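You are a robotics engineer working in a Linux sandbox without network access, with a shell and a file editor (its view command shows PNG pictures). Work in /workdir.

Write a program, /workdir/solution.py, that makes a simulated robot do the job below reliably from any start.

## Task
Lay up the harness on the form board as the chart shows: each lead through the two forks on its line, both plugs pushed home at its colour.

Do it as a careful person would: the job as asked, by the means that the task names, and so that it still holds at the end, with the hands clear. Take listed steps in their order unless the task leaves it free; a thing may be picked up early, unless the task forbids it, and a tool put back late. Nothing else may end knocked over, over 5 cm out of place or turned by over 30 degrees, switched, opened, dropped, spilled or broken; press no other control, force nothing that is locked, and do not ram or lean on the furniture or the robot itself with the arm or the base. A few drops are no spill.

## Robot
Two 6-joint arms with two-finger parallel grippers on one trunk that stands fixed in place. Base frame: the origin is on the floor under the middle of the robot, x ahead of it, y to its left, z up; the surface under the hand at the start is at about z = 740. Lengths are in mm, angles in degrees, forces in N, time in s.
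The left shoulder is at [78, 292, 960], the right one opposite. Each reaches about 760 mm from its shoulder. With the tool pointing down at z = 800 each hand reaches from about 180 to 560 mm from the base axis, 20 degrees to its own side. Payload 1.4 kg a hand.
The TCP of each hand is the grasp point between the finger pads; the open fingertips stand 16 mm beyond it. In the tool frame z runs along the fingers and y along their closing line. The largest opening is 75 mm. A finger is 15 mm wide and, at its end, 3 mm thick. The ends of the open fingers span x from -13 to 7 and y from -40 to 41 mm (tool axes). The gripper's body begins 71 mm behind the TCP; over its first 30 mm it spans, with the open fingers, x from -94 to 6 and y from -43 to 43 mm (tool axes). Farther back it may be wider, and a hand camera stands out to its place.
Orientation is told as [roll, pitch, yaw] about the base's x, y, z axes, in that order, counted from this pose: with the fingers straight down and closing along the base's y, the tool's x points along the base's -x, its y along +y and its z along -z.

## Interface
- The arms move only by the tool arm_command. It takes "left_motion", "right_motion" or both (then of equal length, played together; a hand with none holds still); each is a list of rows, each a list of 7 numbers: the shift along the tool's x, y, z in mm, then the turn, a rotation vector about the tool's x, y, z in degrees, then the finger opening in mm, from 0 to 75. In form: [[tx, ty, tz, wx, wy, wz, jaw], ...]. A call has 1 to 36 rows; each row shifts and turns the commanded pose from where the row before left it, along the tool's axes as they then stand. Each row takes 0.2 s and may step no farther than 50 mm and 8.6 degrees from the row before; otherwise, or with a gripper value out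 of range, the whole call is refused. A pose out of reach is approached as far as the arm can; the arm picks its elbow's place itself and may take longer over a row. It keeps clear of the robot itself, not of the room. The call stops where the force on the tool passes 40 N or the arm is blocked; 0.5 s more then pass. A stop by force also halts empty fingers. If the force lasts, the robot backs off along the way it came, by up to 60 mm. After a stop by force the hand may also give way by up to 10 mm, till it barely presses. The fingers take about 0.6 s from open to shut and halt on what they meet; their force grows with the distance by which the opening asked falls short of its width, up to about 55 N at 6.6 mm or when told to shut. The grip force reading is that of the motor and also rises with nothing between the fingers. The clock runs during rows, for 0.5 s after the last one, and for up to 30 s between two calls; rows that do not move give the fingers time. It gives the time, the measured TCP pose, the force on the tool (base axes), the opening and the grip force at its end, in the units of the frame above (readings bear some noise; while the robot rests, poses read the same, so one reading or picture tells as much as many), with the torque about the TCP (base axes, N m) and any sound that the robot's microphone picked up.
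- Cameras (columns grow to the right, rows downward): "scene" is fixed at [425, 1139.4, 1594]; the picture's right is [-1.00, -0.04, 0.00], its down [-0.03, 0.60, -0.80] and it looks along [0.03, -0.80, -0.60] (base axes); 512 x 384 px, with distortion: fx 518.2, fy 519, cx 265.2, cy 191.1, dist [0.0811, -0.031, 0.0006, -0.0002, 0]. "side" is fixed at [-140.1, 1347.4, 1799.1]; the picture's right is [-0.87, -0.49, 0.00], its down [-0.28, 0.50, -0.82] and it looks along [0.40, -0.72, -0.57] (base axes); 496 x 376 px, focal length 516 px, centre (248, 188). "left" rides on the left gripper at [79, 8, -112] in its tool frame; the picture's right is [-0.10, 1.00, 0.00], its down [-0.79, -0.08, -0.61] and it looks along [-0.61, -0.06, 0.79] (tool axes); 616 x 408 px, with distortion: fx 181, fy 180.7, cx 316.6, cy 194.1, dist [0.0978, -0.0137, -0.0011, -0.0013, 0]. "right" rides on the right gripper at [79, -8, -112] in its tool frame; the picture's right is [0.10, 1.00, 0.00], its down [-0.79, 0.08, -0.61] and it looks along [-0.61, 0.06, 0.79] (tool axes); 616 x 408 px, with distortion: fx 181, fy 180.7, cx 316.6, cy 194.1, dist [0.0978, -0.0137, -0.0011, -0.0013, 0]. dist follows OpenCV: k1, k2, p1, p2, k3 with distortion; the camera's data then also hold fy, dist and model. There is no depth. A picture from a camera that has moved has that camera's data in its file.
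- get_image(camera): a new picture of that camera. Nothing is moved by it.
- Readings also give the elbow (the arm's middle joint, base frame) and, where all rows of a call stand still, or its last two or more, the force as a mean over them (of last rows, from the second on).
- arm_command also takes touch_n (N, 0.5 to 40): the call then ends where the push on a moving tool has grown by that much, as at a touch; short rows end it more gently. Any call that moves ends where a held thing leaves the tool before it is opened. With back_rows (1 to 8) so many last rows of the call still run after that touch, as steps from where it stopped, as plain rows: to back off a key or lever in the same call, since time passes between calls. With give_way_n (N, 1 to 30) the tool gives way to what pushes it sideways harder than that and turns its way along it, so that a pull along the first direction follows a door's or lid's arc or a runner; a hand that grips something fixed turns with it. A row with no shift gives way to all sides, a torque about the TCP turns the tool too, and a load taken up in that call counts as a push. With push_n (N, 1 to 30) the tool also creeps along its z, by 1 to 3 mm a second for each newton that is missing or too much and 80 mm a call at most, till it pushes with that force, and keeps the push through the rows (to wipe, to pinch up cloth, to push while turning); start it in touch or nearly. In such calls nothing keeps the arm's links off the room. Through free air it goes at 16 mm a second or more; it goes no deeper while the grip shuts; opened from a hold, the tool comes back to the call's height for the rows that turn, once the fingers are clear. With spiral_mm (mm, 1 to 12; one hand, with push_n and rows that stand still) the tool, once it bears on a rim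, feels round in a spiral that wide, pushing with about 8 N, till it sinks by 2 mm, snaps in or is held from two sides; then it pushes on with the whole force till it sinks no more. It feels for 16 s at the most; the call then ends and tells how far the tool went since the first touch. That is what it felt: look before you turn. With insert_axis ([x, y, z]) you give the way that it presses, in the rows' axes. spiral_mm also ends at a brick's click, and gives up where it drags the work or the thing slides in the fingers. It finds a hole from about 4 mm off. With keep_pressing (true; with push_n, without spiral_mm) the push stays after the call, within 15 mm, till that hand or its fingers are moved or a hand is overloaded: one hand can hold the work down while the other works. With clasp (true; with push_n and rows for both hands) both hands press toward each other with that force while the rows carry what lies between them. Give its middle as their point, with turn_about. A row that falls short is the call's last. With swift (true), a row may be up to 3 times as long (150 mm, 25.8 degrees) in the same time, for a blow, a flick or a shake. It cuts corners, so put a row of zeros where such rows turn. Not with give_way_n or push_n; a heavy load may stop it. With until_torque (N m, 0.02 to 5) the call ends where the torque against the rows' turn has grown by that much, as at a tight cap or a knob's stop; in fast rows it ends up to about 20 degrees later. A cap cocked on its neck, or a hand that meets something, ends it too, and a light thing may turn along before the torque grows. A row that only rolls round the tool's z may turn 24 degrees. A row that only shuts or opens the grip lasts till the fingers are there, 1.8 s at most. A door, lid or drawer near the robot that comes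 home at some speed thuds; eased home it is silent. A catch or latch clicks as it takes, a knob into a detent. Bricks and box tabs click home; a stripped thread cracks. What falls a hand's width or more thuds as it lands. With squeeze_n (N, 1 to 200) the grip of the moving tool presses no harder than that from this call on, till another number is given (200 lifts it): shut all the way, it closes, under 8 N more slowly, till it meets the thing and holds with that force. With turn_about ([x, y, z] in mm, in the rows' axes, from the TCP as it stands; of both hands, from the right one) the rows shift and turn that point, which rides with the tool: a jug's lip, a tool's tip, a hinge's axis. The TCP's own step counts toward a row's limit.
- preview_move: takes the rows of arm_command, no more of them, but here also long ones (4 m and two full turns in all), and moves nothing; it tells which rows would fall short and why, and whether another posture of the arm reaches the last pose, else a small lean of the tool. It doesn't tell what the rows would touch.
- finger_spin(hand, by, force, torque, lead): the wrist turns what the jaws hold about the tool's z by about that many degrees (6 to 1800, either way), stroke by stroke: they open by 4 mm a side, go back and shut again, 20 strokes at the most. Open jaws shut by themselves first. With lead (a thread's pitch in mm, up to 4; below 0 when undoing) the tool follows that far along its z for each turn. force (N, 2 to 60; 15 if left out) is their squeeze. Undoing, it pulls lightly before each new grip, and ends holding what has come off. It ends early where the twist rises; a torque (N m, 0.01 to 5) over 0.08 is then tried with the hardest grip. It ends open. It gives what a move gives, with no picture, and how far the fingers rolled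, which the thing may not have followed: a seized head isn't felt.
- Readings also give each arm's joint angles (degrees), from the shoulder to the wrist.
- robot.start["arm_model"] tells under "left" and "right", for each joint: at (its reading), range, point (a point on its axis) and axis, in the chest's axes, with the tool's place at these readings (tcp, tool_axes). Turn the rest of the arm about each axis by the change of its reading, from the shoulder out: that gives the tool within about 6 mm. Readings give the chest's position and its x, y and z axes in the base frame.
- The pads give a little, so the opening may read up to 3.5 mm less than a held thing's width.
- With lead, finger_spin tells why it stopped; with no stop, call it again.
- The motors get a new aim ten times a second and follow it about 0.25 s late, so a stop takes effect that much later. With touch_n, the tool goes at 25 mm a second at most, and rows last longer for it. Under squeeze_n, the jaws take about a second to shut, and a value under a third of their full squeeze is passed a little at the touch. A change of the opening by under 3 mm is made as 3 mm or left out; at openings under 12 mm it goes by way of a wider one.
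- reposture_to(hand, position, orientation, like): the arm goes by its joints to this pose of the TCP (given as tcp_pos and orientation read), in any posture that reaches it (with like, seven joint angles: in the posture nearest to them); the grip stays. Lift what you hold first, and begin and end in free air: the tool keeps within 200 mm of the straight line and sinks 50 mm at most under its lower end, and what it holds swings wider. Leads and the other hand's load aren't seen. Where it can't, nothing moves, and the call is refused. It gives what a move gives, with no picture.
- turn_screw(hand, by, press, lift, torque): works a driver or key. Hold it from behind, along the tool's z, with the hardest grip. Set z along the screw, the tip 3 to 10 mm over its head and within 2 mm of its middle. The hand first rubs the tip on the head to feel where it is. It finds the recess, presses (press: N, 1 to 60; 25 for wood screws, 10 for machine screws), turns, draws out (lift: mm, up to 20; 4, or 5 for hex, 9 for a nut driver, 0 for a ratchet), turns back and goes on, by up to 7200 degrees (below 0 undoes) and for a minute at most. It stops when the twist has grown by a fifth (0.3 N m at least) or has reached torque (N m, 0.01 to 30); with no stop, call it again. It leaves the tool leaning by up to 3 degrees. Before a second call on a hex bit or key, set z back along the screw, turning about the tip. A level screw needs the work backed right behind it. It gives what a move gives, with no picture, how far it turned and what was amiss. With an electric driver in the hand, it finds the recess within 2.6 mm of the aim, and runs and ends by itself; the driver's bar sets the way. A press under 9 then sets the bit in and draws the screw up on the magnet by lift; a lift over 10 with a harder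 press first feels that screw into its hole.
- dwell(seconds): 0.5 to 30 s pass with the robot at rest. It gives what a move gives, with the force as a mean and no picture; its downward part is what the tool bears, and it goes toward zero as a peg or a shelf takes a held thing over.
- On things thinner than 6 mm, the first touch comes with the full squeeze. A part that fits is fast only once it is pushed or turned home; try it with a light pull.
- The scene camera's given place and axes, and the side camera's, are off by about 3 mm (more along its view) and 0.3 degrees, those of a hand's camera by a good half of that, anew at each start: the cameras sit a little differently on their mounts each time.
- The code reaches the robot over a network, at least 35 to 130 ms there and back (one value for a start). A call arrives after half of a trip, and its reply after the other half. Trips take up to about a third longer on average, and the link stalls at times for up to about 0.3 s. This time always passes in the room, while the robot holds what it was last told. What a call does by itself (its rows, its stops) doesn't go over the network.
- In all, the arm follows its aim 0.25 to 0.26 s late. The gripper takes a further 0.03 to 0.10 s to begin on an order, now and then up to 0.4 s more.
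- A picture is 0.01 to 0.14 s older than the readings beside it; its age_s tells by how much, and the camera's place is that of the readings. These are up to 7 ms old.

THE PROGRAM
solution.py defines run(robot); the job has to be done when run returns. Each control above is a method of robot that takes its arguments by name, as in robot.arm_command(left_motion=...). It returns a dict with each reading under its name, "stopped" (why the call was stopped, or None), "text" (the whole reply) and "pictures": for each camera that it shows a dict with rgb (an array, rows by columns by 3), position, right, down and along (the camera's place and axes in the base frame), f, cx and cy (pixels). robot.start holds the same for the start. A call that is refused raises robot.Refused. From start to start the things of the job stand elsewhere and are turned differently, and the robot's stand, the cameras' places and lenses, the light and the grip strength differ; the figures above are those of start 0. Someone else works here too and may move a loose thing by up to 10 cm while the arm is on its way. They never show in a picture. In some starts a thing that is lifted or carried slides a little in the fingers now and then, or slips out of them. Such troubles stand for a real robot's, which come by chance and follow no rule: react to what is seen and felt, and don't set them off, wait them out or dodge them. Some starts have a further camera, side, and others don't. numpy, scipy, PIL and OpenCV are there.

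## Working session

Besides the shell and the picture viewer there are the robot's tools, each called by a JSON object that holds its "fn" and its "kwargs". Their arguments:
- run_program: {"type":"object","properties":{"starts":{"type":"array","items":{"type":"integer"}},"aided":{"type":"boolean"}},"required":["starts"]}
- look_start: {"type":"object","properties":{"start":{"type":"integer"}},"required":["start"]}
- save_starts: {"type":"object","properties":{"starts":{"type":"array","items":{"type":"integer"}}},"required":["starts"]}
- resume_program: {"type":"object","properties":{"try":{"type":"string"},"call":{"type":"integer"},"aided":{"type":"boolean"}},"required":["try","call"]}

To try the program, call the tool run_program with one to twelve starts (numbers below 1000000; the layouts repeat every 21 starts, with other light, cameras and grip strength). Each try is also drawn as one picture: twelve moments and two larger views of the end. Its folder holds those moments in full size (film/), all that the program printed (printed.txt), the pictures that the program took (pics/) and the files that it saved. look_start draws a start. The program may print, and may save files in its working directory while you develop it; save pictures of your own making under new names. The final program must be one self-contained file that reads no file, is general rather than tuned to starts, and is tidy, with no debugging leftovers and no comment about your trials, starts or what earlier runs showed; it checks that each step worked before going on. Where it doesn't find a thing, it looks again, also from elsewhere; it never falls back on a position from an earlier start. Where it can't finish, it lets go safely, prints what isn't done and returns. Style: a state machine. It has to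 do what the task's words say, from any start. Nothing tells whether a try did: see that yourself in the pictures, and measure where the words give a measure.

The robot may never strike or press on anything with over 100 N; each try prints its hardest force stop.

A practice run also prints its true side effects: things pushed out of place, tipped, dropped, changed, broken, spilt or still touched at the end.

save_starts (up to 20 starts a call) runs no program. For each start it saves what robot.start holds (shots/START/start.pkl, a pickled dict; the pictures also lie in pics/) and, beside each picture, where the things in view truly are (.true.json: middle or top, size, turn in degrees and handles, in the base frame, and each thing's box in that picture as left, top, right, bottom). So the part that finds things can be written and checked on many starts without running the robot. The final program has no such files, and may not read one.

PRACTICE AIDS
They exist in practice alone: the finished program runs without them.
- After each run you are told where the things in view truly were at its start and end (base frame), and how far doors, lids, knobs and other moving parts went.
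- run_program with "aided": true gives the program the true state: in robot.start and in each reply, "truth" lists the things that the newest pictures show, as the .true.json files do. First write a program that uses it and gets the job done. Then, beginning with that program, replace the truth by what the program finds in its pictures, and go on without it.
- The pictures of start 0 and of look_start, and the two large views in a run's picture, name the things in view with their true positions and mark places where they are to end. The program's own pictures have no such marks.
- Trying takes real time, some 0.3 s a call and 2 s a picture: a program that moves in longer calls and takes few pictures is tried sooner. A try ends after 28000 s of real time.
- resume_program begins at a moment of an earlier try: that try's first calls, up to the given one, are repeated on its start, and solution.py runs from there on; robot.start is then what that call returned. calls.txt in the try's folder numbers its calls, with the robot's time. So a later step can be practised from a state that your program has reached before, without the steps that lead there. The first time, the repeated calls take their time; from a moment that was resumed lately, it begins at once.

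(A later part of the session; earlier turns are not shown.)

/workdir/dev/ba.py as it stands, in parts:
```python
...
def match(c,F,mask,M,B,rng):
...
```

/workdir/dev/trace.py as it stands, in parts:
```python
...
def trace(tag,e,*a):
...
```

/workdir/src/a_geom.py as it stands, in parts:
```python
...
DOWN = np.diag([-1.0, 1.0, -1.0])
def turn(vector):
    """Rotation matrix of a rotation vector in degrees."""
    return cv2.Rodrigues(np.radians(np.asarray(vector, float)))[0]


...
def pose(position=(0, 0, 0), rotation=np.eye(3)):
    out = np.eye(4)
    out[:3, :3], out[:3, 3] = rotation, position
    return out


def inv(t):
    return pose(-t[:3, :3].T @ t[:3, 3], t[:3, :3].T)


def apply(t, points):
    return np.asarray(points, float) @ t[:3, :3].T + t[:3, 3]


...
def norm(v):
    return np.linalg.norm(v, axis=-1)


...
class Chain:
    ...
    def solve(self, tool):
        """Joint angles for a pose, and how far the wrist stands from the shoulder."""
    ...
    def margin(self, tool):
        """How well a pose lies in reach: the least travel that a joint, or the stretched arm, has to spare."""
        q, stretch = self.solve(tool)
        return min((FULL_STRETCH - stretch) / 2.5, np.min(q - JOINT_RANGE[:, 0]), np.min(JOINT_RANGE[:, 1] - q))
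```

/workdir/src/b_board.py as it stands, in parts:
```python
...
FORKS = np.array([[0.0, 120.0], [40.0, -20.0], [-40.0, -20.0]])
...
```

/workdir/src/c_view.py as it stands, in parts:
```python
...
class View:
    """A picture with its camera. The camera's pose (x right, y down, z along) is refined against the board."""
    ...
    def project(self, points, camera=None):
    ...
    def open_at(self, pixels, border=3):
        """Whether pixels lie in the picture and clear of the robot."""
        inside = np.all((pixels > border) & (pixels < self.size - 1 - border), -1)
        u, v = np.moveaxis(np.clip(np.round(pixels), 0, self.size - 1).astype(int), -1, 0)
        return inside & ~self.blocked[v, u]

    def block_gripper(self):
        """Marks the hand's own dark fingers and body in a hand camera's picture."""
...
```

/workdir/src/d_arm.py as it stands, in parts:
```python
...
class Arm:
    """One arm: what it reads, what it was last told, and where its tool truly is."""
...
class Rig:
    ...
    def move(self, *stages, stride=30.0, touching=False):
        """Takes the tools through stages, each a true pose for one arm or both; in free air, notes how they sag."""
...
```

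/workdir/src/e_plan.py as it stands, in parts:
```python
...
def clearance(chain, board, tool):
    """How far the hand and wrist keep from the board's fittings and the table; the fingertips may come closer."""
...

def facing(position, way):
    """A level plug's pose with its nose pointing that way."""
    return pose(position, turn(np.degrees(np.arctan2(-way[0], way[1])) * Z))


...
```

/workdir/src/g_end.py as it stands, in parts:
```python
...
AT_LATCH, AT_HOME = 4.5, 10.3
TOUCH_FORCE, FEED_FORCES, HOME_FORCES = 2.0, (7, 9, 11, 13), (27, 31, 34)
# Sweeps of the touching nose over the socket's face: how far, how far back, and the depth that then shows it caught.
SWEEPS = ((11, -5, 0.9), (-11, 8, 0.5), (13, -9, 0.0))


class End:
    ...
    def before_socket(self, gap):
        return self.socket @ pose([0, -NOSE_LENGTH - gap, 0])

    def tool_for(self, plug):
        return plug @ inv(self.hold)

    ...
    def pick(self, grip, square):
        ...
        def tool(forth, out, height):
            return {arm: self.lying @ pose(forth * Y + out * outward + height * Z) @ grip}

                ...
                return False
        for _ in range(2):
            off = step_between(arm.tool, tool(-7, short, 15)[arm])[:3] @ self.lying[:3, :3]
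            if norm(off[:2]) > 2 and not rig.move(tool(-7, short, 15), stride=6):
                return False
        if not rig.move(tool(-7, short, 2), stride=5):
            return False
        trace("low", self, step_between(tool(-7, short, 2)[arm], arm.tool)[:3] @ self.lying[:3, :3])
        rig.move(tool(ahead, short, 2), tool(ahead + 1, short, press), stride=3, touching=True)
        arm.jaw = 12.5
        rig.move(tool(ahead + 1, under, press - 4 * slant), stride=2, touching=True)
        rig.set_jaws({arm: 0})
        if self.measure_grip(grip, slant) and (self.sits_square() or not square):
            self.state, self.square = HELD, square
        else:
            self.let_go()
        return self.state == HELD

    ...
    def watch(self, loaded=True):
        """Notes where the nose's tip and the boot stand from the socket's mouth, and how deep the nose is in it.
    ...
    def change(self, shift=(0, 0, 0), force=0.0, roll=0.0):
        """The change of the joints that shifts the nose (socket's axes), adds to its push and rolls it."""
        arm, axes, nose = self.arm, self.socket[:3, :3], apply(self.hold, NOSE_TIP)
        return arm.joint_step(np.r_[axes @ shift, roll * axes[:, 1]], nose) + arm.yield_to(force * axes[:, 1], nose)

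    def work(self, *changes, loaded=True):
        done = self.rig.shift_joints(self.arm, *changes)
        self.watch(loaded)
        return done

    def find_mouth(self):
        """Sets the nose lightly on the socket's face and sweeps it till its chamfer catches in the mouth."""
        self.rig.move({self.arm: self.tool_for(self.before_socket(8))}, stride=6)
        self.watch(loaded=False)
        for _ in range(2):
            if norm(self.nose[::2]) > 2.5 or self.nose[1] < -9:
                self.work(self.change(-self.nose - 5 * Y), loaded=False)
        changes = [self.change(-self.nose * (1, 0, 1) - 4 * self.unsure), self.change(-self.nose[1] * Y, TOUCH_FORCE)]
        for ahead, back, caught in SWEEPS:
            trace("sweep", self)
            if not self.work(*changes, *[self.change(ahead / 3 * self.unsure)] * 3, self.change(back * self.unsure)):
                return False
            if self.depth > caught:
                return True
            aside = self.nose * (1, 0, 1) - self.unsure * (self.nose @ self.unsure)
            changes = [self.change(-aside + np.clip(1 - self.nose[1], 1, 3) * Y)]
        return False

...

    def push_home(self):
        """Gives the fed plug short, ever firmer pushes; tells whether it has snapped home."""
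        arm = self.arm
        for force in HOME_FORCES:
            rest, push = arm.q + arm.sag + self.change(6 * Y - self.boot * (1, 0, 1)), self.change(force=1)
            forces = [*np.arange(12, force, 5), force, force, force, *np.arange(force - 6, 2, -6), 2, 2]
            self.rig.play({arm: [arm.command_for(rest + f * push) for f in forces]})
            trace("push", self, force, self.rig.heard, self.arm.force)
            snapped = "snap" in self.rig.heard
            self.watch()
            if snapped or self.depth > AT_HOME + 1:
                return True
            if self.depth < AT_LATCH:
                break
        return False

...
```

View /workdir/runs/026_start9/film.png

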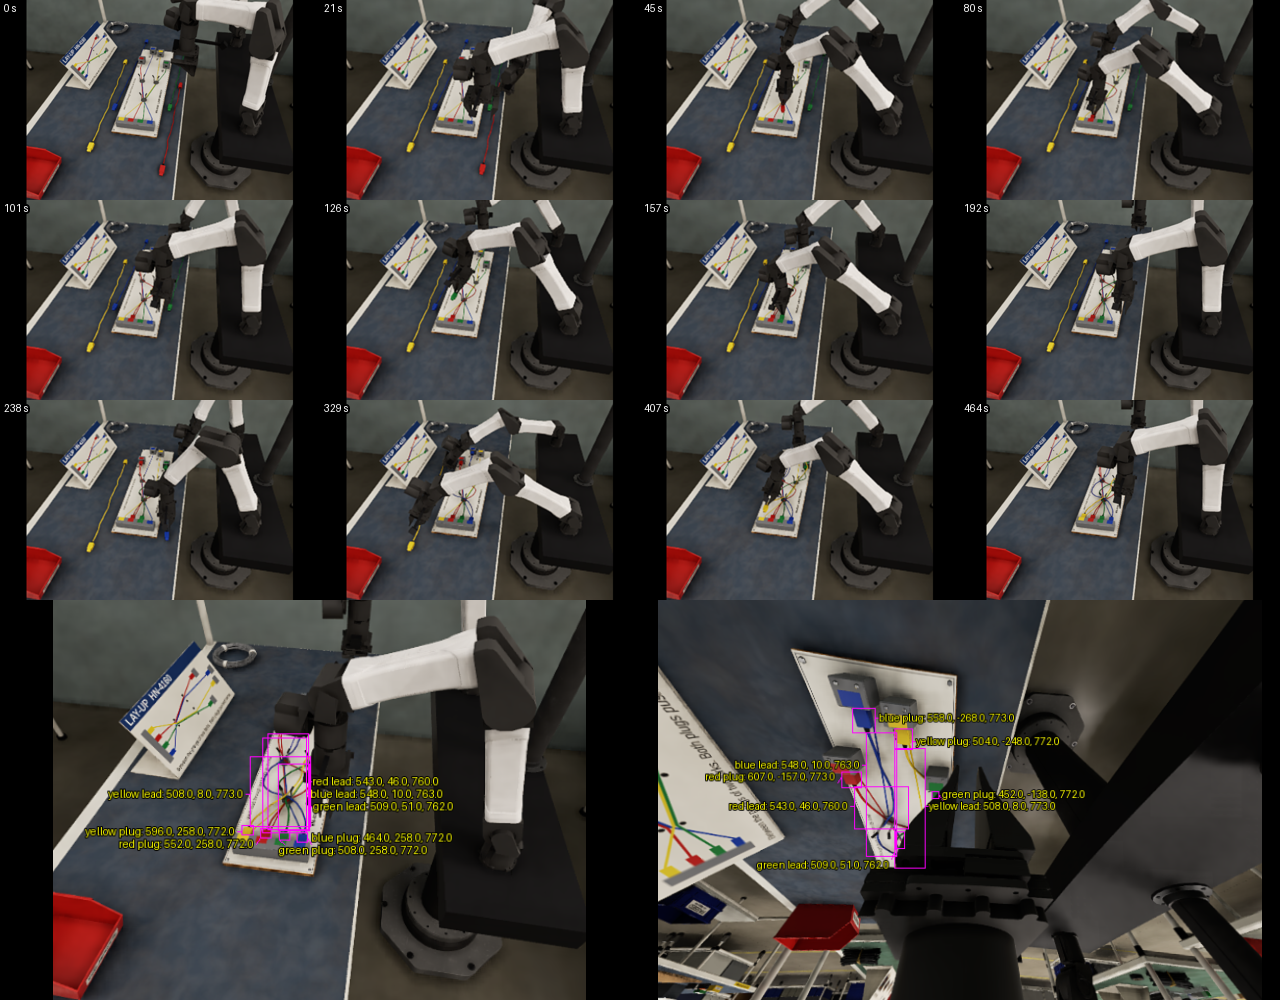

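```bash
cd /workdir; awk '$1>=323' runs/026_start12/trace.txt | cut -c1-260; cat dev/ins2.py; cat dev/pov.py; cat dev/lib.py
```

```text
323 shut yB (216, 312) 0.98 boot [ 4.3 -0.   6.6] [ 4.4 -2.5 -2.1] w 6.5 err [-0.7 -0.7 -0.2] y-1 p-2 [0.3 0.3 2. ]
323 plan yA True (20, '15/0')
325 sight yA (213, 263) 0.95  err [-0.7  1.1  1.3] y0 p-1 0.2
327 low yA [ 0.4  0.1 -1.2]
331 shut yA (183, 246) 1.00 boot [ 2.6 -0.1  9.5] [14.5 -0.3  0.1] w 7.1 err [-0.7  0.2  0.8] y-0 p-1 [-1.1 -1.2  4.6]
331 STATE  lift yellow
333 hold yA (229, 313) 1.00 boot [ 2.6 -0.3  9.5] [14.5 -0.5 -0. ] w 7.1 err [-0.2  0.4  0.4] y-0 p-1
334 hold yB (300, 354) 1.00 boot [4.8 0.1 6.5] [ 4.4  0.3 -2.4] w 6.5 err [ 0.5 -0.8  0.8] y0 p0
334 STATE  lay yellow
336 hold yA (181, 224) 0.95 boot [ 2.1 -0.4  9.5] [14.6 -1.9  0.6] w 7.1 err [-0.1 -0.3 -0.7] y-1 p-2
337 moving  [-1.  -2.   0.2]
338 hold yB (124, 159) 0.91 boot [4.9 0.2 6.4] [ 4.4 -0.2 -2.5] w 6.5 err [-0.1  0.5 -0.5] y-1 p0
340 STATE  plug_in yellow
342 hold yA (160, 195) 0.95 boot [ 2.3 -0.2  9.6] [15.3 -1.2  0.2] w 7.1 err [ 0.1 -0.2 -0.7] y0 p-2
344 nose yA (137, 171) 0.95  err [ 0.1  0.5 -0.5] y-0 p-1 TRUE [ -6.6 -17.8  -6.6] p1 [ -6.4 -17.3  -7.6] -9.9 [ -7.2 -61.3  -7.4] [ 2.4 -0.4  9.6] 7.1
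346 nose yA (144, 171) 0.93  err [ 0.2 -0.3 -0.2] y-0 p-1 TRUE [ -5.6 -12.8  -4. ] p0 [ -5.2 -13.1  -4.7] -9.9 [ -6.3 -57.   -3.9] [ 2.4 -0.4  9.7] 7.1
348 nose yA (148, 169) 0.93  err [-0.1 -0.1 -1.1] y-1 p-2 TRUE [-2.6 -8.8  1. ] p0 [-2.4 -8.9 -1. ] -9.9 [ -3.8 -52.9   0.7] [ 2.3 -0.4  9.7] 7.1
348 sweep yA
350 nose yA (132, 158) 0.97  err [ 0.  -0.3 -0.9] y0 p-2 TRUE [-3.2  0.2 -2.4] p-1 [-3.4 -0.1 -4.1] -9.9 [ -4.5 -44.1  -2. ] [ 2.4 -0.2  9.8] 7.1
350 sweep yA
352 nose yA (144, 165) 0.87  err [ 0.2 -0.1 -0.2] y1 p-0 TRUE [-0.8 -0.1 -2.8] p-9 [-0.8 -0.2 -3.1] 0.6 [ -2.7 -43.6   4. ] [ 2.7 -0.2  9.8] 7.1
352 work yA
354 nose yA (139, 163) 0.86  err [ 0.3  0.1 -0.7] y0 p-1 TRUE [-0.6  0.1 -3.1] p-5 [-0.3  0.2 -4.3] 1.4 [ -1.  -43.6   0.5] [ 2.8 -0.2  9.8] 6.8
354 work yA
356 nose yA (139, 164) 0.83  err [-0.  -0.1 -1.1] y-0 p-2 TRUE [ 0.   0.2 -2.8] p-2 [-0.   0.1 -5. ] 1.5 [ -0.1 -43.8  -1.6] [ 2.7 -0.1  9.8] 6.8
356 work yA
358 nose yA (137, 161) 0.91  err [ 0.3 -0.2 -0.5] y-0 p-2 TRUE [-0.4  0.2 -3.8] p-2 [ 0.1 -0.  -5.3] 1.5 [  0.5 -43.9  -2. ] [ 2.7 -0.   9.8] 6.8
358 work yA
360 nose yA (137, 161) 0.92  err [ 0.1  0.3 -0.5] y1 p-1 TRUE [ 0.   0.1 -3.7] p-4 [-0.2  0.4 -4.5] 1.6 [  0.4 -43.4  -0.8] [3.1 0.1 9.9] 6.8
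362 nose yA (154, 179) 0.88  err [-0.3 -0.3 -0.2] y-0 p-1 TRUE [ 2.6 -2.9 -2.7] p-4 [ 2.4 -3.2 -3.4] -9.9 [  3.  -47.    0.7] [2.9 0.1 9.8] 6.8
364 nose yA (149, 179) 0.95  err [ 0.2 -0.1 -0.4] y-0 p-1 TRUE [  8.  -14.9   1.9] p-5 [  8.3 -15.1   1.1] -9.9 [  8.  -58.8   5.7] [2.8 0.  9.8] 6.8
365 hold yA (146, 178) 0.95 boot [2.8 0.  9.9] [15.3 -3.9 -2.2] w 6.8 err [ 0.2 -0.1 -0.3] y-0 p-1
367 nose yA (150, 176) 0.95  err [-0.   0.3 -0.5] y0 p0 TRUE [ 2.  -7.8  2. ] p0 [ 1.9 -7.5  1.6] -9.9 [  2.1 -51.5   1.4] [ 3.  -0.   9.9] 6.8
367 sweep yA
369 nose yA (139, 159) 0.97  err [-0.2 -0.4 -0.4] y-0 p-1 TRUE [-7.   0.2 -9.6] p1 [ -7.   -0.2 -10.4] -9.9 [ -7.3 -44.2 -10.4] [ 2.8 -0.1  9.9] 6.8
369 sweep yA
371 nose yA (145, 165) 0.97  err [ 0.2  0.5 -1.5] y-0 p-1 TRUE [-2.6 -1.8 -4. ] p0 [-2.3 -1.3 -5.9] -9.9 [ -3.2 -45.3  -5.1] [ 2.9 -0.2  9.8] 6.8
371 sweep yA
373 nose yA (135, 158) 0.97  err [ 0.3  0.4 -0.9] y-0 p-0 TRUE [ -0.6  -2.8 -10. ] p0 [ -0.1  -2.4 -11.1] -9.9 [ -1.2 -46.4 -10.8] [ 2.9 -0.1  9.9] 6.8
375 nose yA (138, 160) 0.88  err [ 0.4 -0.6 -0.6] y-1 p-2 TRUE [  3.4  -7.8 -10.4] p-1 [  4.2  -8.5 -11.7] -9.9 [  2.7 -52.4  -9.7] [ 2.7 -0.2  9.8] 6.8
376 hold yA (138, 160) 0.88 boot [ 2.7 -0.2  9.9] [15.2 -5.1 -1.4] w 6.8 err [ 0.4 -0.7 -0.7] y-1 p-2
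378 nose yA (144, 178) 0.91  err [-0.1 -0.2 -1.4] y-1 p-2 TRUE [ 0.6 -6.8  1.8] p2 [ 0.9 -7.  -0.2] -7.0 [  1.  -51.   -0.5] [ 2.8 -0.2  9.9] 6.8
378 sweep yA
380 nose yA (143, 171) 0.95  err [-0.3  0.  -0.6] y-1 p-1 TRUE [-6.4 -0.8 -6.7] p3 [-6.5 -0.8 -7.9] -9.9 [ -6.2 -44.8  -9.2] [ 2.9 -0.2  9.9] 6.8
380 sweep yA
382 nose yA (150, 177) 0.93  err [-0.3 -0.1 -1.5] y-1 p-1 TRUE [-2.4 -1.8  1.8] p2 [-2.4 -1.9 -0.2] -9.9 [ -2.2 -45.9  -0.7] [ 3.  -0.1  9.9] 6.8
382 sweep yA
384 nose yA (136, 158) 0.97  err [-0.2 -0.1 -0.4] y0 p-1 TRUE [ -1.6  -1.8 -11.2] p2 [ -1.8  -1.9 -11.9] -9.9 [ -2.6 -45.9 -12.7] [ 2.8 -0.1  9.9] 6.8
386 nose yA (135, 162) 0.93  err [ 0.2 -0.2 -1.6] y-1 p-2 TRUE [  0.4  -6.8 -10.6] p1 [  0.9  -7.  -13.1] -9.9 [ -0.3 -51.  -12.1] [ 2.7 -0.2  9.9] 6.8
386 STATE  give_up_lead yellow
392 STATE  next_lead yellow
392 STATE  finish yellow
 rA 0 rB -0 gA 0 gB -0 bA 0 bB -0 yA -25 yB 48
calls 393 time 494 states 45
import sys,pickle,glob,numpy as np
sys.path.insert(0,'/workdir')
src=''.join(open(f).read() for f in sorted(glob.glob('/workdir/src/[a-z]*.py')))+open('/workdir/dev/trace.py').read(); exec(src)
run,a,b=sys.argv[1],int(sys.argv[2]),int(sys.argv[3])
ev=pickle.load(open(f'/workdir/runs/{run}/ev.pkl','rb')); log=pickle.load(open(f'/workdir/runs/{run}/log.pkl','rb'))
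for n,tag,col,i,cam,tool,p,s,t,board in ev:
    if a<=n<=b and tag in('nose','hold'):
        S=board@socket_poses(col)[i]; H=inv(tool)@p; side=('left','right')[i]
        r=[l[2] for l in log[:n] if l[0]=='arm_command'][-1]
        F=np.array(r[side+'_contact_force'])@S[:3,:3]
        T=apply(inv(S),tool[:3,3]); rel=turn_of((inv(S)@p)[:3,:3])
        print(n,tag,col[0]+'AB'[i],f'{s:.2f}','nose',apply(inv(S)@p,NOSE_TIP)-14*Y,'rot',rel,'tcp',T,'boot',apply(H,BOOT),'F',F,'w',r[side+'_gripper_width'])
exec(open('/workdir/dev/lib.py').read())
ims=[]
for a in sys.argv[1:]:
    d,n=a.split(':'); n=int(n); M=picmap(d); EV={e[0]:e for e in pickle.load(open(f'/workdir/runs/{d}/ev.pkl','rb'))}
    _,tag,col,i,cam,tool,p,s,t,board=EV[n]; v=View(load_pic(M[n])); v.block_gripper(); v.camera=cam
    pts,uv,nrm,cr=v.plug_edges(p,board); m=v.match_plug(p,board,col,2)
    ims.append(crop_overlay(v,uv,v.project(p[:3,3]),45,4,m[1]))
save(tile(ims,min(4,len(ims))),'/workdir/tmp/m.png')
import glob,pickle,json,sys
from PIL import Image
for f in sorted(glob.glob('/workdir/src/*.py')): exec(compile(open(f).read(),f,'exec'))
np.set_printoptions(precision=2,suppress=True,linewidth=190)
def load_pic(path):
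    path=path.replace('.png','').replace('.json','')
    p=json.load(open(path+'.json')); p['rgb']=np.array(Image.open(path+'.png').convert('RGB')); return p
def save(img,name): Image.fromarray(img).save(name)
def crop_overlay(v,pts,centre,half=40,z=6,more=()):
    c=np.round(centre).astype(int); im=cv2.copyMakeBorder(v.raw.astype(np.uint8),200,200,200,200,cv2.BORDER_CONSTANT)
    c=np.clip(c,-100,700)
    im=cv2.resize(im[c[1]+200-half:c[1]+200+half,c[0]+200-half:c[0]+200+half],None,fx=z,fy=z,interpolation=cv2.INTER_CUBIC)
    for P,col in ((pts,(255,0,255)),(more,(0,255,255))):
        for p in P: cv2.circle(im,tuple(int(x*16) for x in (p-c+half+.5)*z-.5),24,col,-1,cv2.LINE_AA,4)
    return im
def tile(ims,cols):
    ims=list(ims)+[np.zeros_like(ims[0])]*(-len(ims)%cols)
    return np.vstack([np.hstack(ims[k:k+cols]) for k in range(0,len(ims),cols)])
def picmap(d):
    L=pickle.load(open(f'/workdir/runs/{d}/log.pkl','rb'))
    fs=sorted([f for f in glob.glob(f'/workdir/runs/{d}/pics/*.png') if '/000_' not in f],key=lambda f:int(f.split('/')[-1].split('_')[0]))
    ns=[i+1 for i,l in enumerate(L) if l[0]=='get_image']
    return dict(zip(ns,fs)) if len(ns)==len(fs) else print('mismatch',len(ns),len(fs))
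```

```bash
cd /workdir; cat > dev/jq.py <<'E'
import sys,pickle,numpy as np
np.set_printoptions(precision=1,suppress=True,linewidth=200)
d,side,a,b=sys.argv[1],sys.argv[2],int(sys.argv[3]),int(sys.argv[4])
L=pickle.load(open(f'/workdir/runs/{d}/log.pkl','rb'))
for n,(name,kw,r) in enumerate(L,1):
    if a<=n<=b and name=='arm_command': print(n,len(kw.get(side+'_motion',[])),np.delete(r[side+'_joint angles'],2),r[side+'_tcp_pos'],r[side+'_orientation'],r[side+'_contact_force'],[l for l in r['text'].split('\n') if 'allow' in l or 'reach' in l])
E
python3 dev/jq.py 026_start12 left 339 386; python3 dev/jq.py 026_start9 left 312 326; python3 dev/jq.py 026_start10 left 352 360
```

```text
339 10 [ 18.1  48.1  79.4  40.3  91.8 -84. ] [543.7, 192.8, 800.0] [12.2, 0.5, -101.9] [0.5, -0.4, 1.7] ["left joints allow a turn about the tool's z of: [30.0, -210.0]", "right joints allow a turn about the tool's z of: [200.0, -40.0]"]
340 12 [ 15.9  64.4  48.8  57.   93.7 -74.3] [589.2, 204.5, 796.4] [10.4, 0.9, -89.8] [-5.7, 0.4, 0.4] ["left joints allow a turn about the tool's z of: [40.0, -30.0]", "right joints allow a turn about the tool's z of: [210.0, -30.0]"]
341 5 [ 15.9  65.4  51.2  53.   93.8 -73.6] [590.7, 204.6, 777.9] [11.0, 0.7, -89.0] [-1.6, -1.6, 0.1] ["left joints allow a turn about the tool's z of: [40.0, -50.0]"]
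343 4 [ 15.1  63.4  56.8  48.6  93.2 -75.1] [588.7, 210.9, 772.2] [11.7, 0.1, -89.9] [-0.2, -2.6, 0.0] ["left joints allow a turn about the tool's z of: [40.0, -200.0]"]
345 3 [ 14.2  63.6  55.1  50.5  91.7 -76.1] [590.0, 215.4, 775.8] [10.9, -0.9, -90.2] [-3.0, -3.6, -0.5] ["left joints allow a turn about the tool's z of: [40.0, -70.0]"]
347 3 [ 13.4  63.6  53.9  51.7  90.9 -77.2] [592.7, 219.8, 780.6] [10.7, -1.6, -90.6] [-2.8, -4.0, -0.5] ["left joints allow a turn about the tool's z of: [30.0, -50.0]"]
349 18 [ 12.2  63.3  54.9  51.4  90.1 -78.4] [591.8, 229.6, 777.8] [10.2, -2.0, -90.7] [-3.8, -6.4, -0.8] ["left joints allow a turn about the tool's z of: [30.0, -60.0]"]
351 15 [ 12.   63.4  53.2  53.   89.8 -78.4] [593.7, 229.7, 783.7] [10.1, -2.2, -90.7] [-2.8, -6.0, 0.2] ["left joints allow a turn about the tool's z of: [30.0, -50.0]"]
353 12 [ 11.8  63.5  54.   51.6  90.  -78.6] [595.4, 232.4, 779.7] [10.6, -2.1, -90.6] [-5.5, -10.8, 0.1] ["left joints allow a turn about the tool's z of: [30.0, -50.0]"]
355 12 [ 11.8  63.7  54.3  51.   90.5 -79. ] [596.2, 233.3, 777.8] [10.8, -1.6, -90.9] [-4.9, -13.6, 0.5] ["left joints allow a turn about the tool's z of: [30.0, -50.0]"]
357 13 [ 11.8  63.7  54.5  50.8  90.7 -79.2] [596.6, 234.1, 777.4] [11.0, -1.4, -91.1] [-3.7, -17.2, -0.4] ["left joints allow a turn about the tool's z of: [30.0, -50.0]"]
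359 13 [ 11.8  63.7  54.2  51.3  91.2 -79.1] [596.4, 235.2, 778.8] [10.9, -0.9, -90.9] [-5.6, -19.2, 0.3] ["left joints allow a turn about the tool's z of: [30.0, -50.0]"]
361 10 [ 12.9  63.4  54.5  50.2  91.1 -77.9] [597.7, 223.9, 780.2] [11.9, -1.4, -90.9] [1.2, -0.8, -0.1] ["left joints allow a turn about the tool's z of: [40.0, -70.0]"]
363 12 [ 13.9  62.8  55.1  48.2  90.5 -77.4] [602.8, 211.9, 784.5] [13.8, -2.5, -91.5] [-0.3, -0.2, -0.3] ["left joints allow a turn about the tool's z of: [40.0, -50.0]"]
366 6 [ 15.   63.4  55.7  48.7  96.  -77.4] [596.7, 218.8, 779.7] [13.2, 3.1, -91.3] [-2.6, -0.3, 0.2] ["left joints allow a turn about the tool's z of: [40.0, -110.0]"]
368 18 [ 14.4  63.9  57.2  48.9  96.3 -77.9] [588.2, 226.9, 768.6] [11.2, 3.9, -91.4] [-4.3, -2.6, -0.4] ["left joints allow a turn about the tool's z of: [40.0, -200.0]"]
370 15 [ 14.1  64.3  54.9  50.6  95.3 -78.6] [592.4, 226.4, 774.1] [11.1, 3.1, -91.9] [-2.5, -3.8, -0.4] ["left joints allow a turn about the tool's z of: [30.0, -110.0]"]
372 15 [ 14.   64.3  56.4  48.2  94.9 -79.1] [594.3, 225.2, 767.9] [11.8, 2.6, -92.4] [-3.4, -3.2, 1.2] ["left joints allow a turn about the tool's z of: [30.0, -200.0]"]
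374 6 [ 14.6  64.1  56.5  47.1  94.3 -78.6] [597.3, 217.1, 769.3] [12.9, 1.7, -92.5] [1.8, -1.9, -0.4] ["left joints allow a turn about the tool's z of: [30.0, -200.0]"]
377 4 [ 15.5  64.6  54.   50.   97.9 -76.3] [596.0, 218.8, 778.5] [13.0, 4.8, -90.5] [-2.6, -0.5, -0.5] ["left joints allow a turn about the tool's z of: [40.0, -60.0]"]
379 18 [ 14.9  65.2  54.6  50.6  97.8 -76.6] [589.7, 225.7, 769.7] [11.2, 5.3, -90.3] [-3.3, -2.6, -0.2] ["left joints allow a turn about the tool's z of: [40.0, -60.0]"]
381 15 [ 14.7  65.6  51.6  53.2  97.2 -77. ] [593.4, 225.5, 778.3] [11.0, 4.7, -90.6] [-2.9, -2.9, 0.0] ["left joints allow a turn about the tool's z of: [40.0, -50.0]"]
383 15 [ 14.5  65.5  54.7  49.7  96.5 -78.2] [593.2, 225.6, 766.5] [11.3, 4.2, -91.7] [-4.1, -4.6, 0.4] ["left joints allow a turn about the tool's z of: [30.0, -50.0]"]
385 6 [ 15.2  65.4  54.7  49.   96.  -77.7] [594.4, 217.3, 766.4] [12.0, 3.4, -91.9] [-1.6, 0.2, 0.0] ["left joints allow a turn about the tool's z of: [40.0, -60.0]"]
312 12 [ 17.1  60.6  57.6  47.8  97.6 -73.1] [593.4, 202.5, 797.6] [15.6, 3.0, -88.8] [-1.7, 0.7, -0.8] ["left joints allow a turn about the tool's z of: [40.0, -200.0]", "right joints allow a turn about the tool's z of: [210.0, -20.0]"]
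313 5 [ 17.1  62.8  58.1  44.9  98.2 -73.1] [596.2, 203.5, 778.1] [16.1, 3.4, -88.7] [-0.8, 0.0, 0.2] ["left joints allow a turn about the tool's z of: [40.0, -200.0]"]
315 4 [ 15.1  61.9  61.3  43.   95.4 -74.8] [592.6, 216.5, 768.9] [14.8, 1.5, -89.1] [1.9, -0.5, -1.0] ["left joints allow a turn about the tool's z of: [40.0, -200.0]"]
317 3 [ 14.2  61.3  60.2  44.4  95.3 -75.5] [595.9, 224.1, 778.2] [14.9, 1.5, -88.9] [-0.9, -0.7, -0.5] ["left joints allow a turn about the tool's z of: [40.0, -200.0]"]
319 18 [ 13.9  61.2  60.6  43.7  95.5 -76. ] [598.2, 227.6, 778.3] [15.4, 1.7, -88.9] [0.1, -1.3, 0.1] ["left joints allow a turn about the tool's z of: [40.0, -200.0]"]
321 15 [ 13.9  61.5  59.   46.2  95.5 -75.6] [595.4, 227.5, 782.2] [14.3, 1.9, -88.6] [-0.7, -2.6, -0.1] ["left joints allow a turn about the tool's z of: [40.0, -200.0]"]
323 15 [ 13.7  61.8  60.2  44.1  95.5 -75.9] [596.9, 229.3, 774.5] [14.8, 1.8, -88.7] [1.4, -1.1, -1.9] ["left joints allow a turn about the tool's z of: [40.0, -200.0]"]
325 12 [ 13.3  62.2  59.5  45.1  96.5 -76. ] [596.6, 235.5, 775.0] [14.4, 2.9, -88.2] [-0.3, -6.6, -0.3] ["left joints allow a turn about the tool's z of: [40.0, -200.0]"]
353 4 [ 15.6  58.8  65.5  40.1  95.8 -73.7] [589.6, 213.0, 778.4] [16.6, 1.1, -88.4] [1.4, 0.3, -0.4] ["left joints allow a turn about the tool's z of: [40.0, -200.0]"]
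355 3 [ 15.1  58.5  64.1  41.4  95.8 -74.1] [593.8, 216.8, 786.8] [16.9, 1.0, -88.2] [-0.7, -0.3, -0.2] ["left joints allow a turn about the tool's z of: [40.0, -200.0]"]
357 18 [ 14.4  58.4  64.6  40.7  95.8 -74.9] [596.0, 223.4, 786.7] [17.3, 1.2, -88.3] [-1.2, -1.4, 0.6] ["left joints allow a turn about the tool's z of: [40.0, -200.0]"]
359 15 [ 14.4  58.7  62.9  43.   95.8 -74.6] [594.4, 223.5, 789.8] [16.4, 1.3, -88.1] [1.5, -2.8, 0.2] ["left joints allow a turn about the tool's z of: [40.0, -200.0]"]
```

```bash
cd /workdir; cat > dev/catch.py <<'E'
import sys,re,glob,numpy as np
rows=[]
for run in sys.argv[1:]:
  for f in glob.glob(f'/workdir/runs/{run}_*/trace.txt'):
    act=''
    for l in open(f):
        w=l.split(); N=lambda t:[float(x) for x in re.findall(r'-?(?:\d+\.?\d*|inf)',t)]
        if len(w)<3: continue
        if w[1]=='nose' and 'TRUE' in l:
            t=N(l[l.index('TRUE'):])
            if act=='S': rows.append(t[:8])
            act=''
        elif w[1]=='sweep': act='S'
R=np.array(rows); np.set_printoptions(precision=1,suppress=True,linewidth=200)
c=R[:,1]>0.9
print(c.sum(),(~c).sum())
print('caught', sorted([(r[7],r[5],r[1]) for r in R[c].tolist()])[:22])
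print('not', sorted([(r[7],r[5],r[1]) for r in R[~c].tolist()])[::-1][:14])
print('not by y', sorted([(r[5],r[7],r[1]) for r in R[~c].tolist()])[::-1][:10])
E
python3 dev/catch.py 026 023
```

```text
57 44
caught [(-9.9, 3.5, 1.8), (0.5, -0.1, 1.2), (1.2, 1.4, 1.7), (1.4, 1.3, 1.6), (1.6, 0.5, 1.2), (1.6, 1.1, 1.1), (1.6, 1.1, 1.8), (1.6, 1.4, 1.8), (1.7, 1.7, 1.8), (1.7, 2.0, 1.8), (1.8, 1.1, 1.7), (1.8, 1.7, 1.7), (1.8, 1.7, 1.8), (1.8, 1.7, 1.8), (1.8, 2.6, 1.7), (1.8, 2.6, 1.8), (1.9, 1.3, 2.2), (1.9, 1.8, 1.8), (1.9, 1.9, 1.8), (2.0, 1.4, 1.7), (2.0, 1.4, 2.2), (2.0, 1.5, 1.7)]
not [(1.7, 0.9, 0.9), (1.5, 1.9, 0.8), (0.9, 0.1, 0.8), (0.6, -0.2, -0.1), (0.0, -0.0, 0.1), (-0.1, -0.1, 0.1), (-0.1, -0.2, 0.1), (-0.1, -0.4, 0.1), (-0.3, -0.3, 0.1), (-0.5, -0.7, 0.1), (-0.9, 0.1, 0.2), (-1.0, -0.4, 0.2), (-1.0, -0.4, 0.1), (-1.0, -0.8, 0.1)]
not by y [(1.9, 1.5, 0.8), (1.4, -9.9, -0.2), (0.9, 1.7, 0.9), (0.2, -9.9, 0.2), (0.1, 0.9, 0.8), (0.1, -0.9, 0.2), (0.1, -1.1, 0.2), (0.1, -9.9, 0.2), (-0.0, 0.0, 0.1), (0.0, -9.9, 0.2)]
```

```bash
cd /workdir; cat > dev/moved.py <<'E'
import sys,pickle,glob,re,numpy as np
for d in sorted(glob.glob(f'/workdir/runs/{sys.argv[1]}_*')):
    L=pickle.load(open(d+'/log.pkl','rb')); tr=open(d+'/trace.txt').read().split('\n')
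    for col in ('red','green','blue','yellow'):
        first=[int(l.split()[0]) for l in tr if re.match(rf'\d+ (low|shut) {col[0]}',l)]
        if not first: continue
        seen=[];out=''
        for n,(name,kw,r) in enumerate(L[:first[0]],1):
            T=r.get('truth')
            if not T: continue
            T=T['things'] if isinstance(T,dict) else T
            for t in T:
                if t['name']==col+' plug':
                    c=np.array(t['centre'])
                    if not any(np.linalg.norm(c-s)<6 for s in seen): seen.append(c); out+=f" {n}:({c[0]:.0f},{c[1]:.0f},{t['yaw']:.0f})"
        if len(seen)>2: print(d[14:],col,out)
E
python3 dev/moved.py 026; python3 - <<'E'
import json,glob
for s in range(20):
    T=json.load(open(glob.glob(f'/workdir/shots/{s}/pics/*scene.true.json')[0])); T=T['things'] if isinstance(T,dict) else T
    print(s,' '.join(f"{t['name'][0]}({t['centre'][0]:.0f},{t['centre'][1]:.0f})" for t in T if t['name'] in('blue plug','yellow plug')))
E
```

```text
0 b(744,248) b(648,-358) y(698,355) y(715,-224)
1 b(661,233) b(658,-381) y(784,482) y(713,-108)
2 b(671,300) b(749,-307) y(688,521) y(699,-71)
3 b(768,145) b(688,-460) y(666,299) y(765,-273)
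4 b(743,185) b(730,-423) y(684,299) y(763,-282)
5 b(738,168) b(699,-444) y(721,381) y(740,-194)
6 b(729,258) b(678,-354) y(740,434) y(749,-160)
7 b(714,277) b(769,-333) y(769,482) y(696,-94)
8 b(668,112) b(649,-502) y(793,308) y(696,-279)
9 b(667,182) b(632,-432) y(698,412) y(716,-182)
10 b(721,263) b(729,-352) y(708,452) y(689,-142)
11 b(773,244) b(729,-361) y(667,414) y(688,-180)
12 b(676,169) b(631,-444) y(699,460) y(746,-132)
13 b(758,259) b(732,-355) y(618,479) y(724,-106)
14 b(666,218) b(652,-397) y(788,338) y(768,-250)
15 b(677,39) b(632,-574) y(714,318) y(725,-276)
16 b(728,271) b(677,-342) y(757,439) y(734,-155)
17 b(795,267) b(719,-343) y(696,499) y(714,-95)
18 b(651,-1) b(630,-614) y(633,404) y(705,-186)
19 b(649,181) b(705,-431) y(669,344) y(686,-249)
```

```bash
cd /workdir; python3 - <<'E'
p='src/g_end.py'; s=open(p).read()
a=s.index("    def find_mouth(self):"); b=s.index("    def push_home(self):")
s=s[:a]+'''    def caught(self):
        return self.depth + self.nose[1] > 1.6

    def find_mouth(self):
        """Sets the nose lightly on the socket's face and sweeps it, along the line of sight, till its chamfer catches."""
        self.rig.move({self.arm: self.tool_for(self.before_socket(8))}, stride=6)
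        self.watch(loaded=False)
        for _ in range(3):
            if norm(self.nose[::2]) > 2.5 or self.nose[1] < -9:
                self.work(self.change(-self.nose - 5 * Y), loaded=False)
        for count in range(8):
            along = self.nose @ self.unsure
            aside, way = self.nose * (1, 0, 1) - along * self.unsure, -1 if along > 2.5 else 1
            start, end = -way * max(4, abs(along)), way * min(7 + count, 10)
            changes = [self.change((start - along) * self.unsure - aside),
                       self.change((max(0, -self.nose[1]) + (count > 0)) * Y, TOUCH_FORCE * (count == 0))]
            if norm(aside) < 3.5:
                changes += [self.change((end - start) / 3 * self.unsure)] * 3 + [self.change((2 * way - end) * self.unsure)]
            trace("sweep", self)
            if not self.work(*changes):
                return False
            if self.caught():
                return True
        return False

    def feed(self):
        """Keeps the boot in line and rolls the caught nose to and fro till it slides in up to the latch."""
        for count, more in enumerate(np.diff([TOUCH_FORCE, *FEED_FORCES])):
            if self.depth >= AT_LATCH or not self.caught():
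                break
            roll = 5 + 2 * count
            trace("work", self)
            self.work(self.change(1.5 * Y - self.boot * (1, 0, 1), more),
                      *[self.change(roll=share * roll) for share in (1, -2, 1)])
        return self.depth >= AT_LATCH

'''+s[b:]
s=s.replace("""# Sweeps of the touching nose over the socket's face: how far, how far back, and the depth that then shows it caught.
SWEEPS = ((11, -5, 0.9), (-11, 8, 0.5), (13, -9, 0.0))
""","")
s=s.replace("""        rig.move(tool(ahead, short, 2), tool(ahead + 1, short, press), stride=3, touching=True)
        arm.jaw = 12.5
""","""        arm.jaw = 12.5 if slant < 0.3 else 17
        rig.move(tool(-6, short, 2), tool(ahead, short, 2), tool(ahead + 1, short, press), stride=3, touching=True)
        arm.jaw = 12.5
""")
open(p,'w').write(s)
p='src/e_plan.py'; s=open(p).read()
s=s.replace('''def facing(position, way):''','''def reaching(arm, point):
    """The most upright pose, with the camera to the outside, that brings a tool to a point with ease."""
    way = point - arm.chain.base
    heading = turn(np.degrees(np.arctan2(way[1], way[0])) * Z)
    tools = [pose(point, heading @ turn(-lean * Y) @ turn(-90 * arm.outward[1] * Z) @ DOWN) for lean in range(0, 140, 5)]
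    return max(tools, key=lambda tool: min(arm.chain.margin(tool), 14))


def facing(position, way):''')
open(p,'w').write(s)
E
cat > dev/vp.py <<'E'
exec(open('/workdir/dev/lib.py').read())
st=pickle.load(open('/workdir/shots/0/start.pkl','rb'))
arms=[Arm(s,st) for s in('left','right')]
for y0 in (50,-100):
  B=pose([530,y0,752])
  for arm,pts in ((arms[0],[(-90,50,95),(-30,50,95),(30,50,95),(-60,-90,95),(20,-90,95)]),(arms[1],[(-100,50,95),(-40,50,95),(20,50,95),(70,50,95)])):
    v=View(st['pictures'][arm.side]); v.block_gripper()
    for p in pts:
        T=reaching(arm,apply(B,p)); C=T@arm.mount; out=''
        for f in FORKS:
            uv=v.project(apply(B,np.array([[*f,10],[f[0]+10,f[1],10]])),C); out+=f" {uv[0].round()} {norm(uv[1]-uv[0])/10:.2f} {'ok' if v.open_at(uv).all() else 'X'}"
        print(y0,arm.side,p,'lean',round(np.degrees(np.arccos(-T[2,2]))),'m',round(arm.chain.margin(T)),'clear',round(clearance(arm.chain,B,T)),'cam',apply(inv(B),C[:3,3]).round(),out)
for arm in arms[:1]:
  for p in [(700,100,1350),(665,100,1350),(620,-10,1350),(600,50,1440),(560,20,1440),(385,-115,1440),(385,-115,1350),(385,100,1100),(385,300,900),(385,440,780)]:
    T=reaching(arm,np.array(p,float)); print(p,round(np.degrees(np.arccos(-T[2,2]))),round(arm.chain.margin(T)),arm.chain.solve(T)[0].round())
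E
python3 dev/vp.py
```

```text
50 left (-90, 50, 95) lean 0 m 29 clear 62 cam [-46. 116. 207.]  [368. -11.] 1.96 X [459. 128.] 1.34 ok [382. 167.] 0.92 ok
50 left (-30, 50, 95) lean 5 m 22 clear 57 cam [  1. 123. 208.]  [296.  54.] 1.30 ok [388. 160.] 0.91 ok [330. 189.] 0.74 ok
50 left (30, 50, 95) lean 15 m 17 clear 59 cam [ 40. 131. 206.]  [224.  96.] 1.15 ok [330. 184.] 0.74 ok [280. 213.] 0.71 ok
50 left (-60, -90, 95) lean 15 m 19 clear 61 cam [-26. -15. 206.]  [-1000. -1000.] 0.00 X [312. -32.] 1.99 X [248.  75.] 1.28 ok
50 left (20, -90, 95) lean 30 m 19 clear 63 cam [ 25.   3. 196.]  [-1000. -1000.] 0.00 X [227.  74.] 1.32 ok [164. 153.] 1.24 ok
50 right (-100, 50, 95) lean 15 m 15 clear 72 cam [-57. -19. 206.]  [234.  99.] 1.19 ok [ 307. -131.] 2.86 X [371.  29.] 1.66 ok
50 right (-40, 50, 95) lean 25 m 15 clear 59 cam [-16. -35. 200.]  [289. 150.] 0.82 ok [368.  -1.] 1.75 X [419. 102.] 1.24 ok
50 right (20, 50, 95) lean 40 m 20 clear 60 cam [ 18. -53. 186.]  [336. 192.] 0.73 ok [432.  80.] 1.42 ok [489. 175.] 1.38 ok
50 right (70, 50, 95) lean 50 m 18 clear 55 cam [ 52. -61. 173.]  [367. 233.] 0.80 X [490. 145.] 1.59 ok [574. 263.] 2.01 ok
-100 left (-90, 50, 95) lean 10 m 17 clear 63 cam [-45. 116. 207.]  [305. -19.] 2.01 X [437.  84.] 1.40 ok [374. 147.] 0.94 ok
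-100 left (-30, 50, 95) lean 20 m 16 clear 58 cam [ -5. 131. 203.]  [248.  64.] 1.35 ok [367. 137.] 0.89 ok [324. 183.] 0.73 ok
-100 left (30, 50, 95) lean 35 m 22 clear 60 cam [ 28. 148. 192.]  [177. 129.] 1.32 ok [313. 176.] 0.74 X [277. 223.] 0.74 X
-100 left (-60, -90, 95) lean 40 m 18 clear 60 cam [-42.  11. 186.]  [-1000. -1000.] 0.00 X [219. -40.] 2.11 X [187.  95.] 1.49 ok
-100 left (20, -90, 95) lean 55 m 15 clear 47 cam [ 14.  28. 166.]  [-1000. -1000.] 0.00 X [160.  94.] 1.65 ok [113. 217.] 1.69 ok
-100 right (-100, 50, 95) lean 0 m 26 clear 74 cam [-49. -11. 208.]  [201. 131.] 1.27 ok [ 203. -115.] 3.02 X [315.  22.] 1.67 ok
-100 right (-40, 50, 95) lean 5 m 16 clear 59 cam [ -2. -19. 208.]  [264. 166.] 0.87 X [294.   1.] 1.77 X [371.  81.] 1.15 ok
-100 right (20, 50, 95) lean 20 m 21 clear 59 cam [ 28. -34. 203.]  [323. 194.] 0.73 ok [377.  65.] 1.26 ok [448. 128.] 1.15 ok
-100 right (70, 50, 95) lean 30 m 20 clear 62 cam [ 58. -42. 196.]  [364. 222.] 0.77 X [441. 107.] 1.31 ok [532. 175.] 1.52 ok
(700, 100, 1350) 120 -1 [ 22.  59.  14. -13.  94. -92.]
(665, 100, 1350) 120 10 [ 23.  39.  49. -29.  94. -93.]
(620, -10, 1350) 120 9 [ 34.  41.  47. -28.  94. -93.]
(600, 50, 1440) 130 2 [ 30.  42.  31. -23.  94. -93.]
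(560, 20, 1440) 130 9 [ 35.  32.  48. -30.  94. -94.]
(385, -115, 1440) 115 15 [ 59.  16.  58.  -9.  96. -93.]
(385, -115, 1350) 90 17 [ 59.  12.  60.  18.  97. -90.]
(385, 100, 1100) 25 14 [ 40.   7.  75.  74.  93. -83.]
(385, 300, 900) 0 29 [  8.  15. 106.  59.  90. -82.]
(385, 440, 780) 0 35 [-16.  33. 111.  36.  90. -83.]
```

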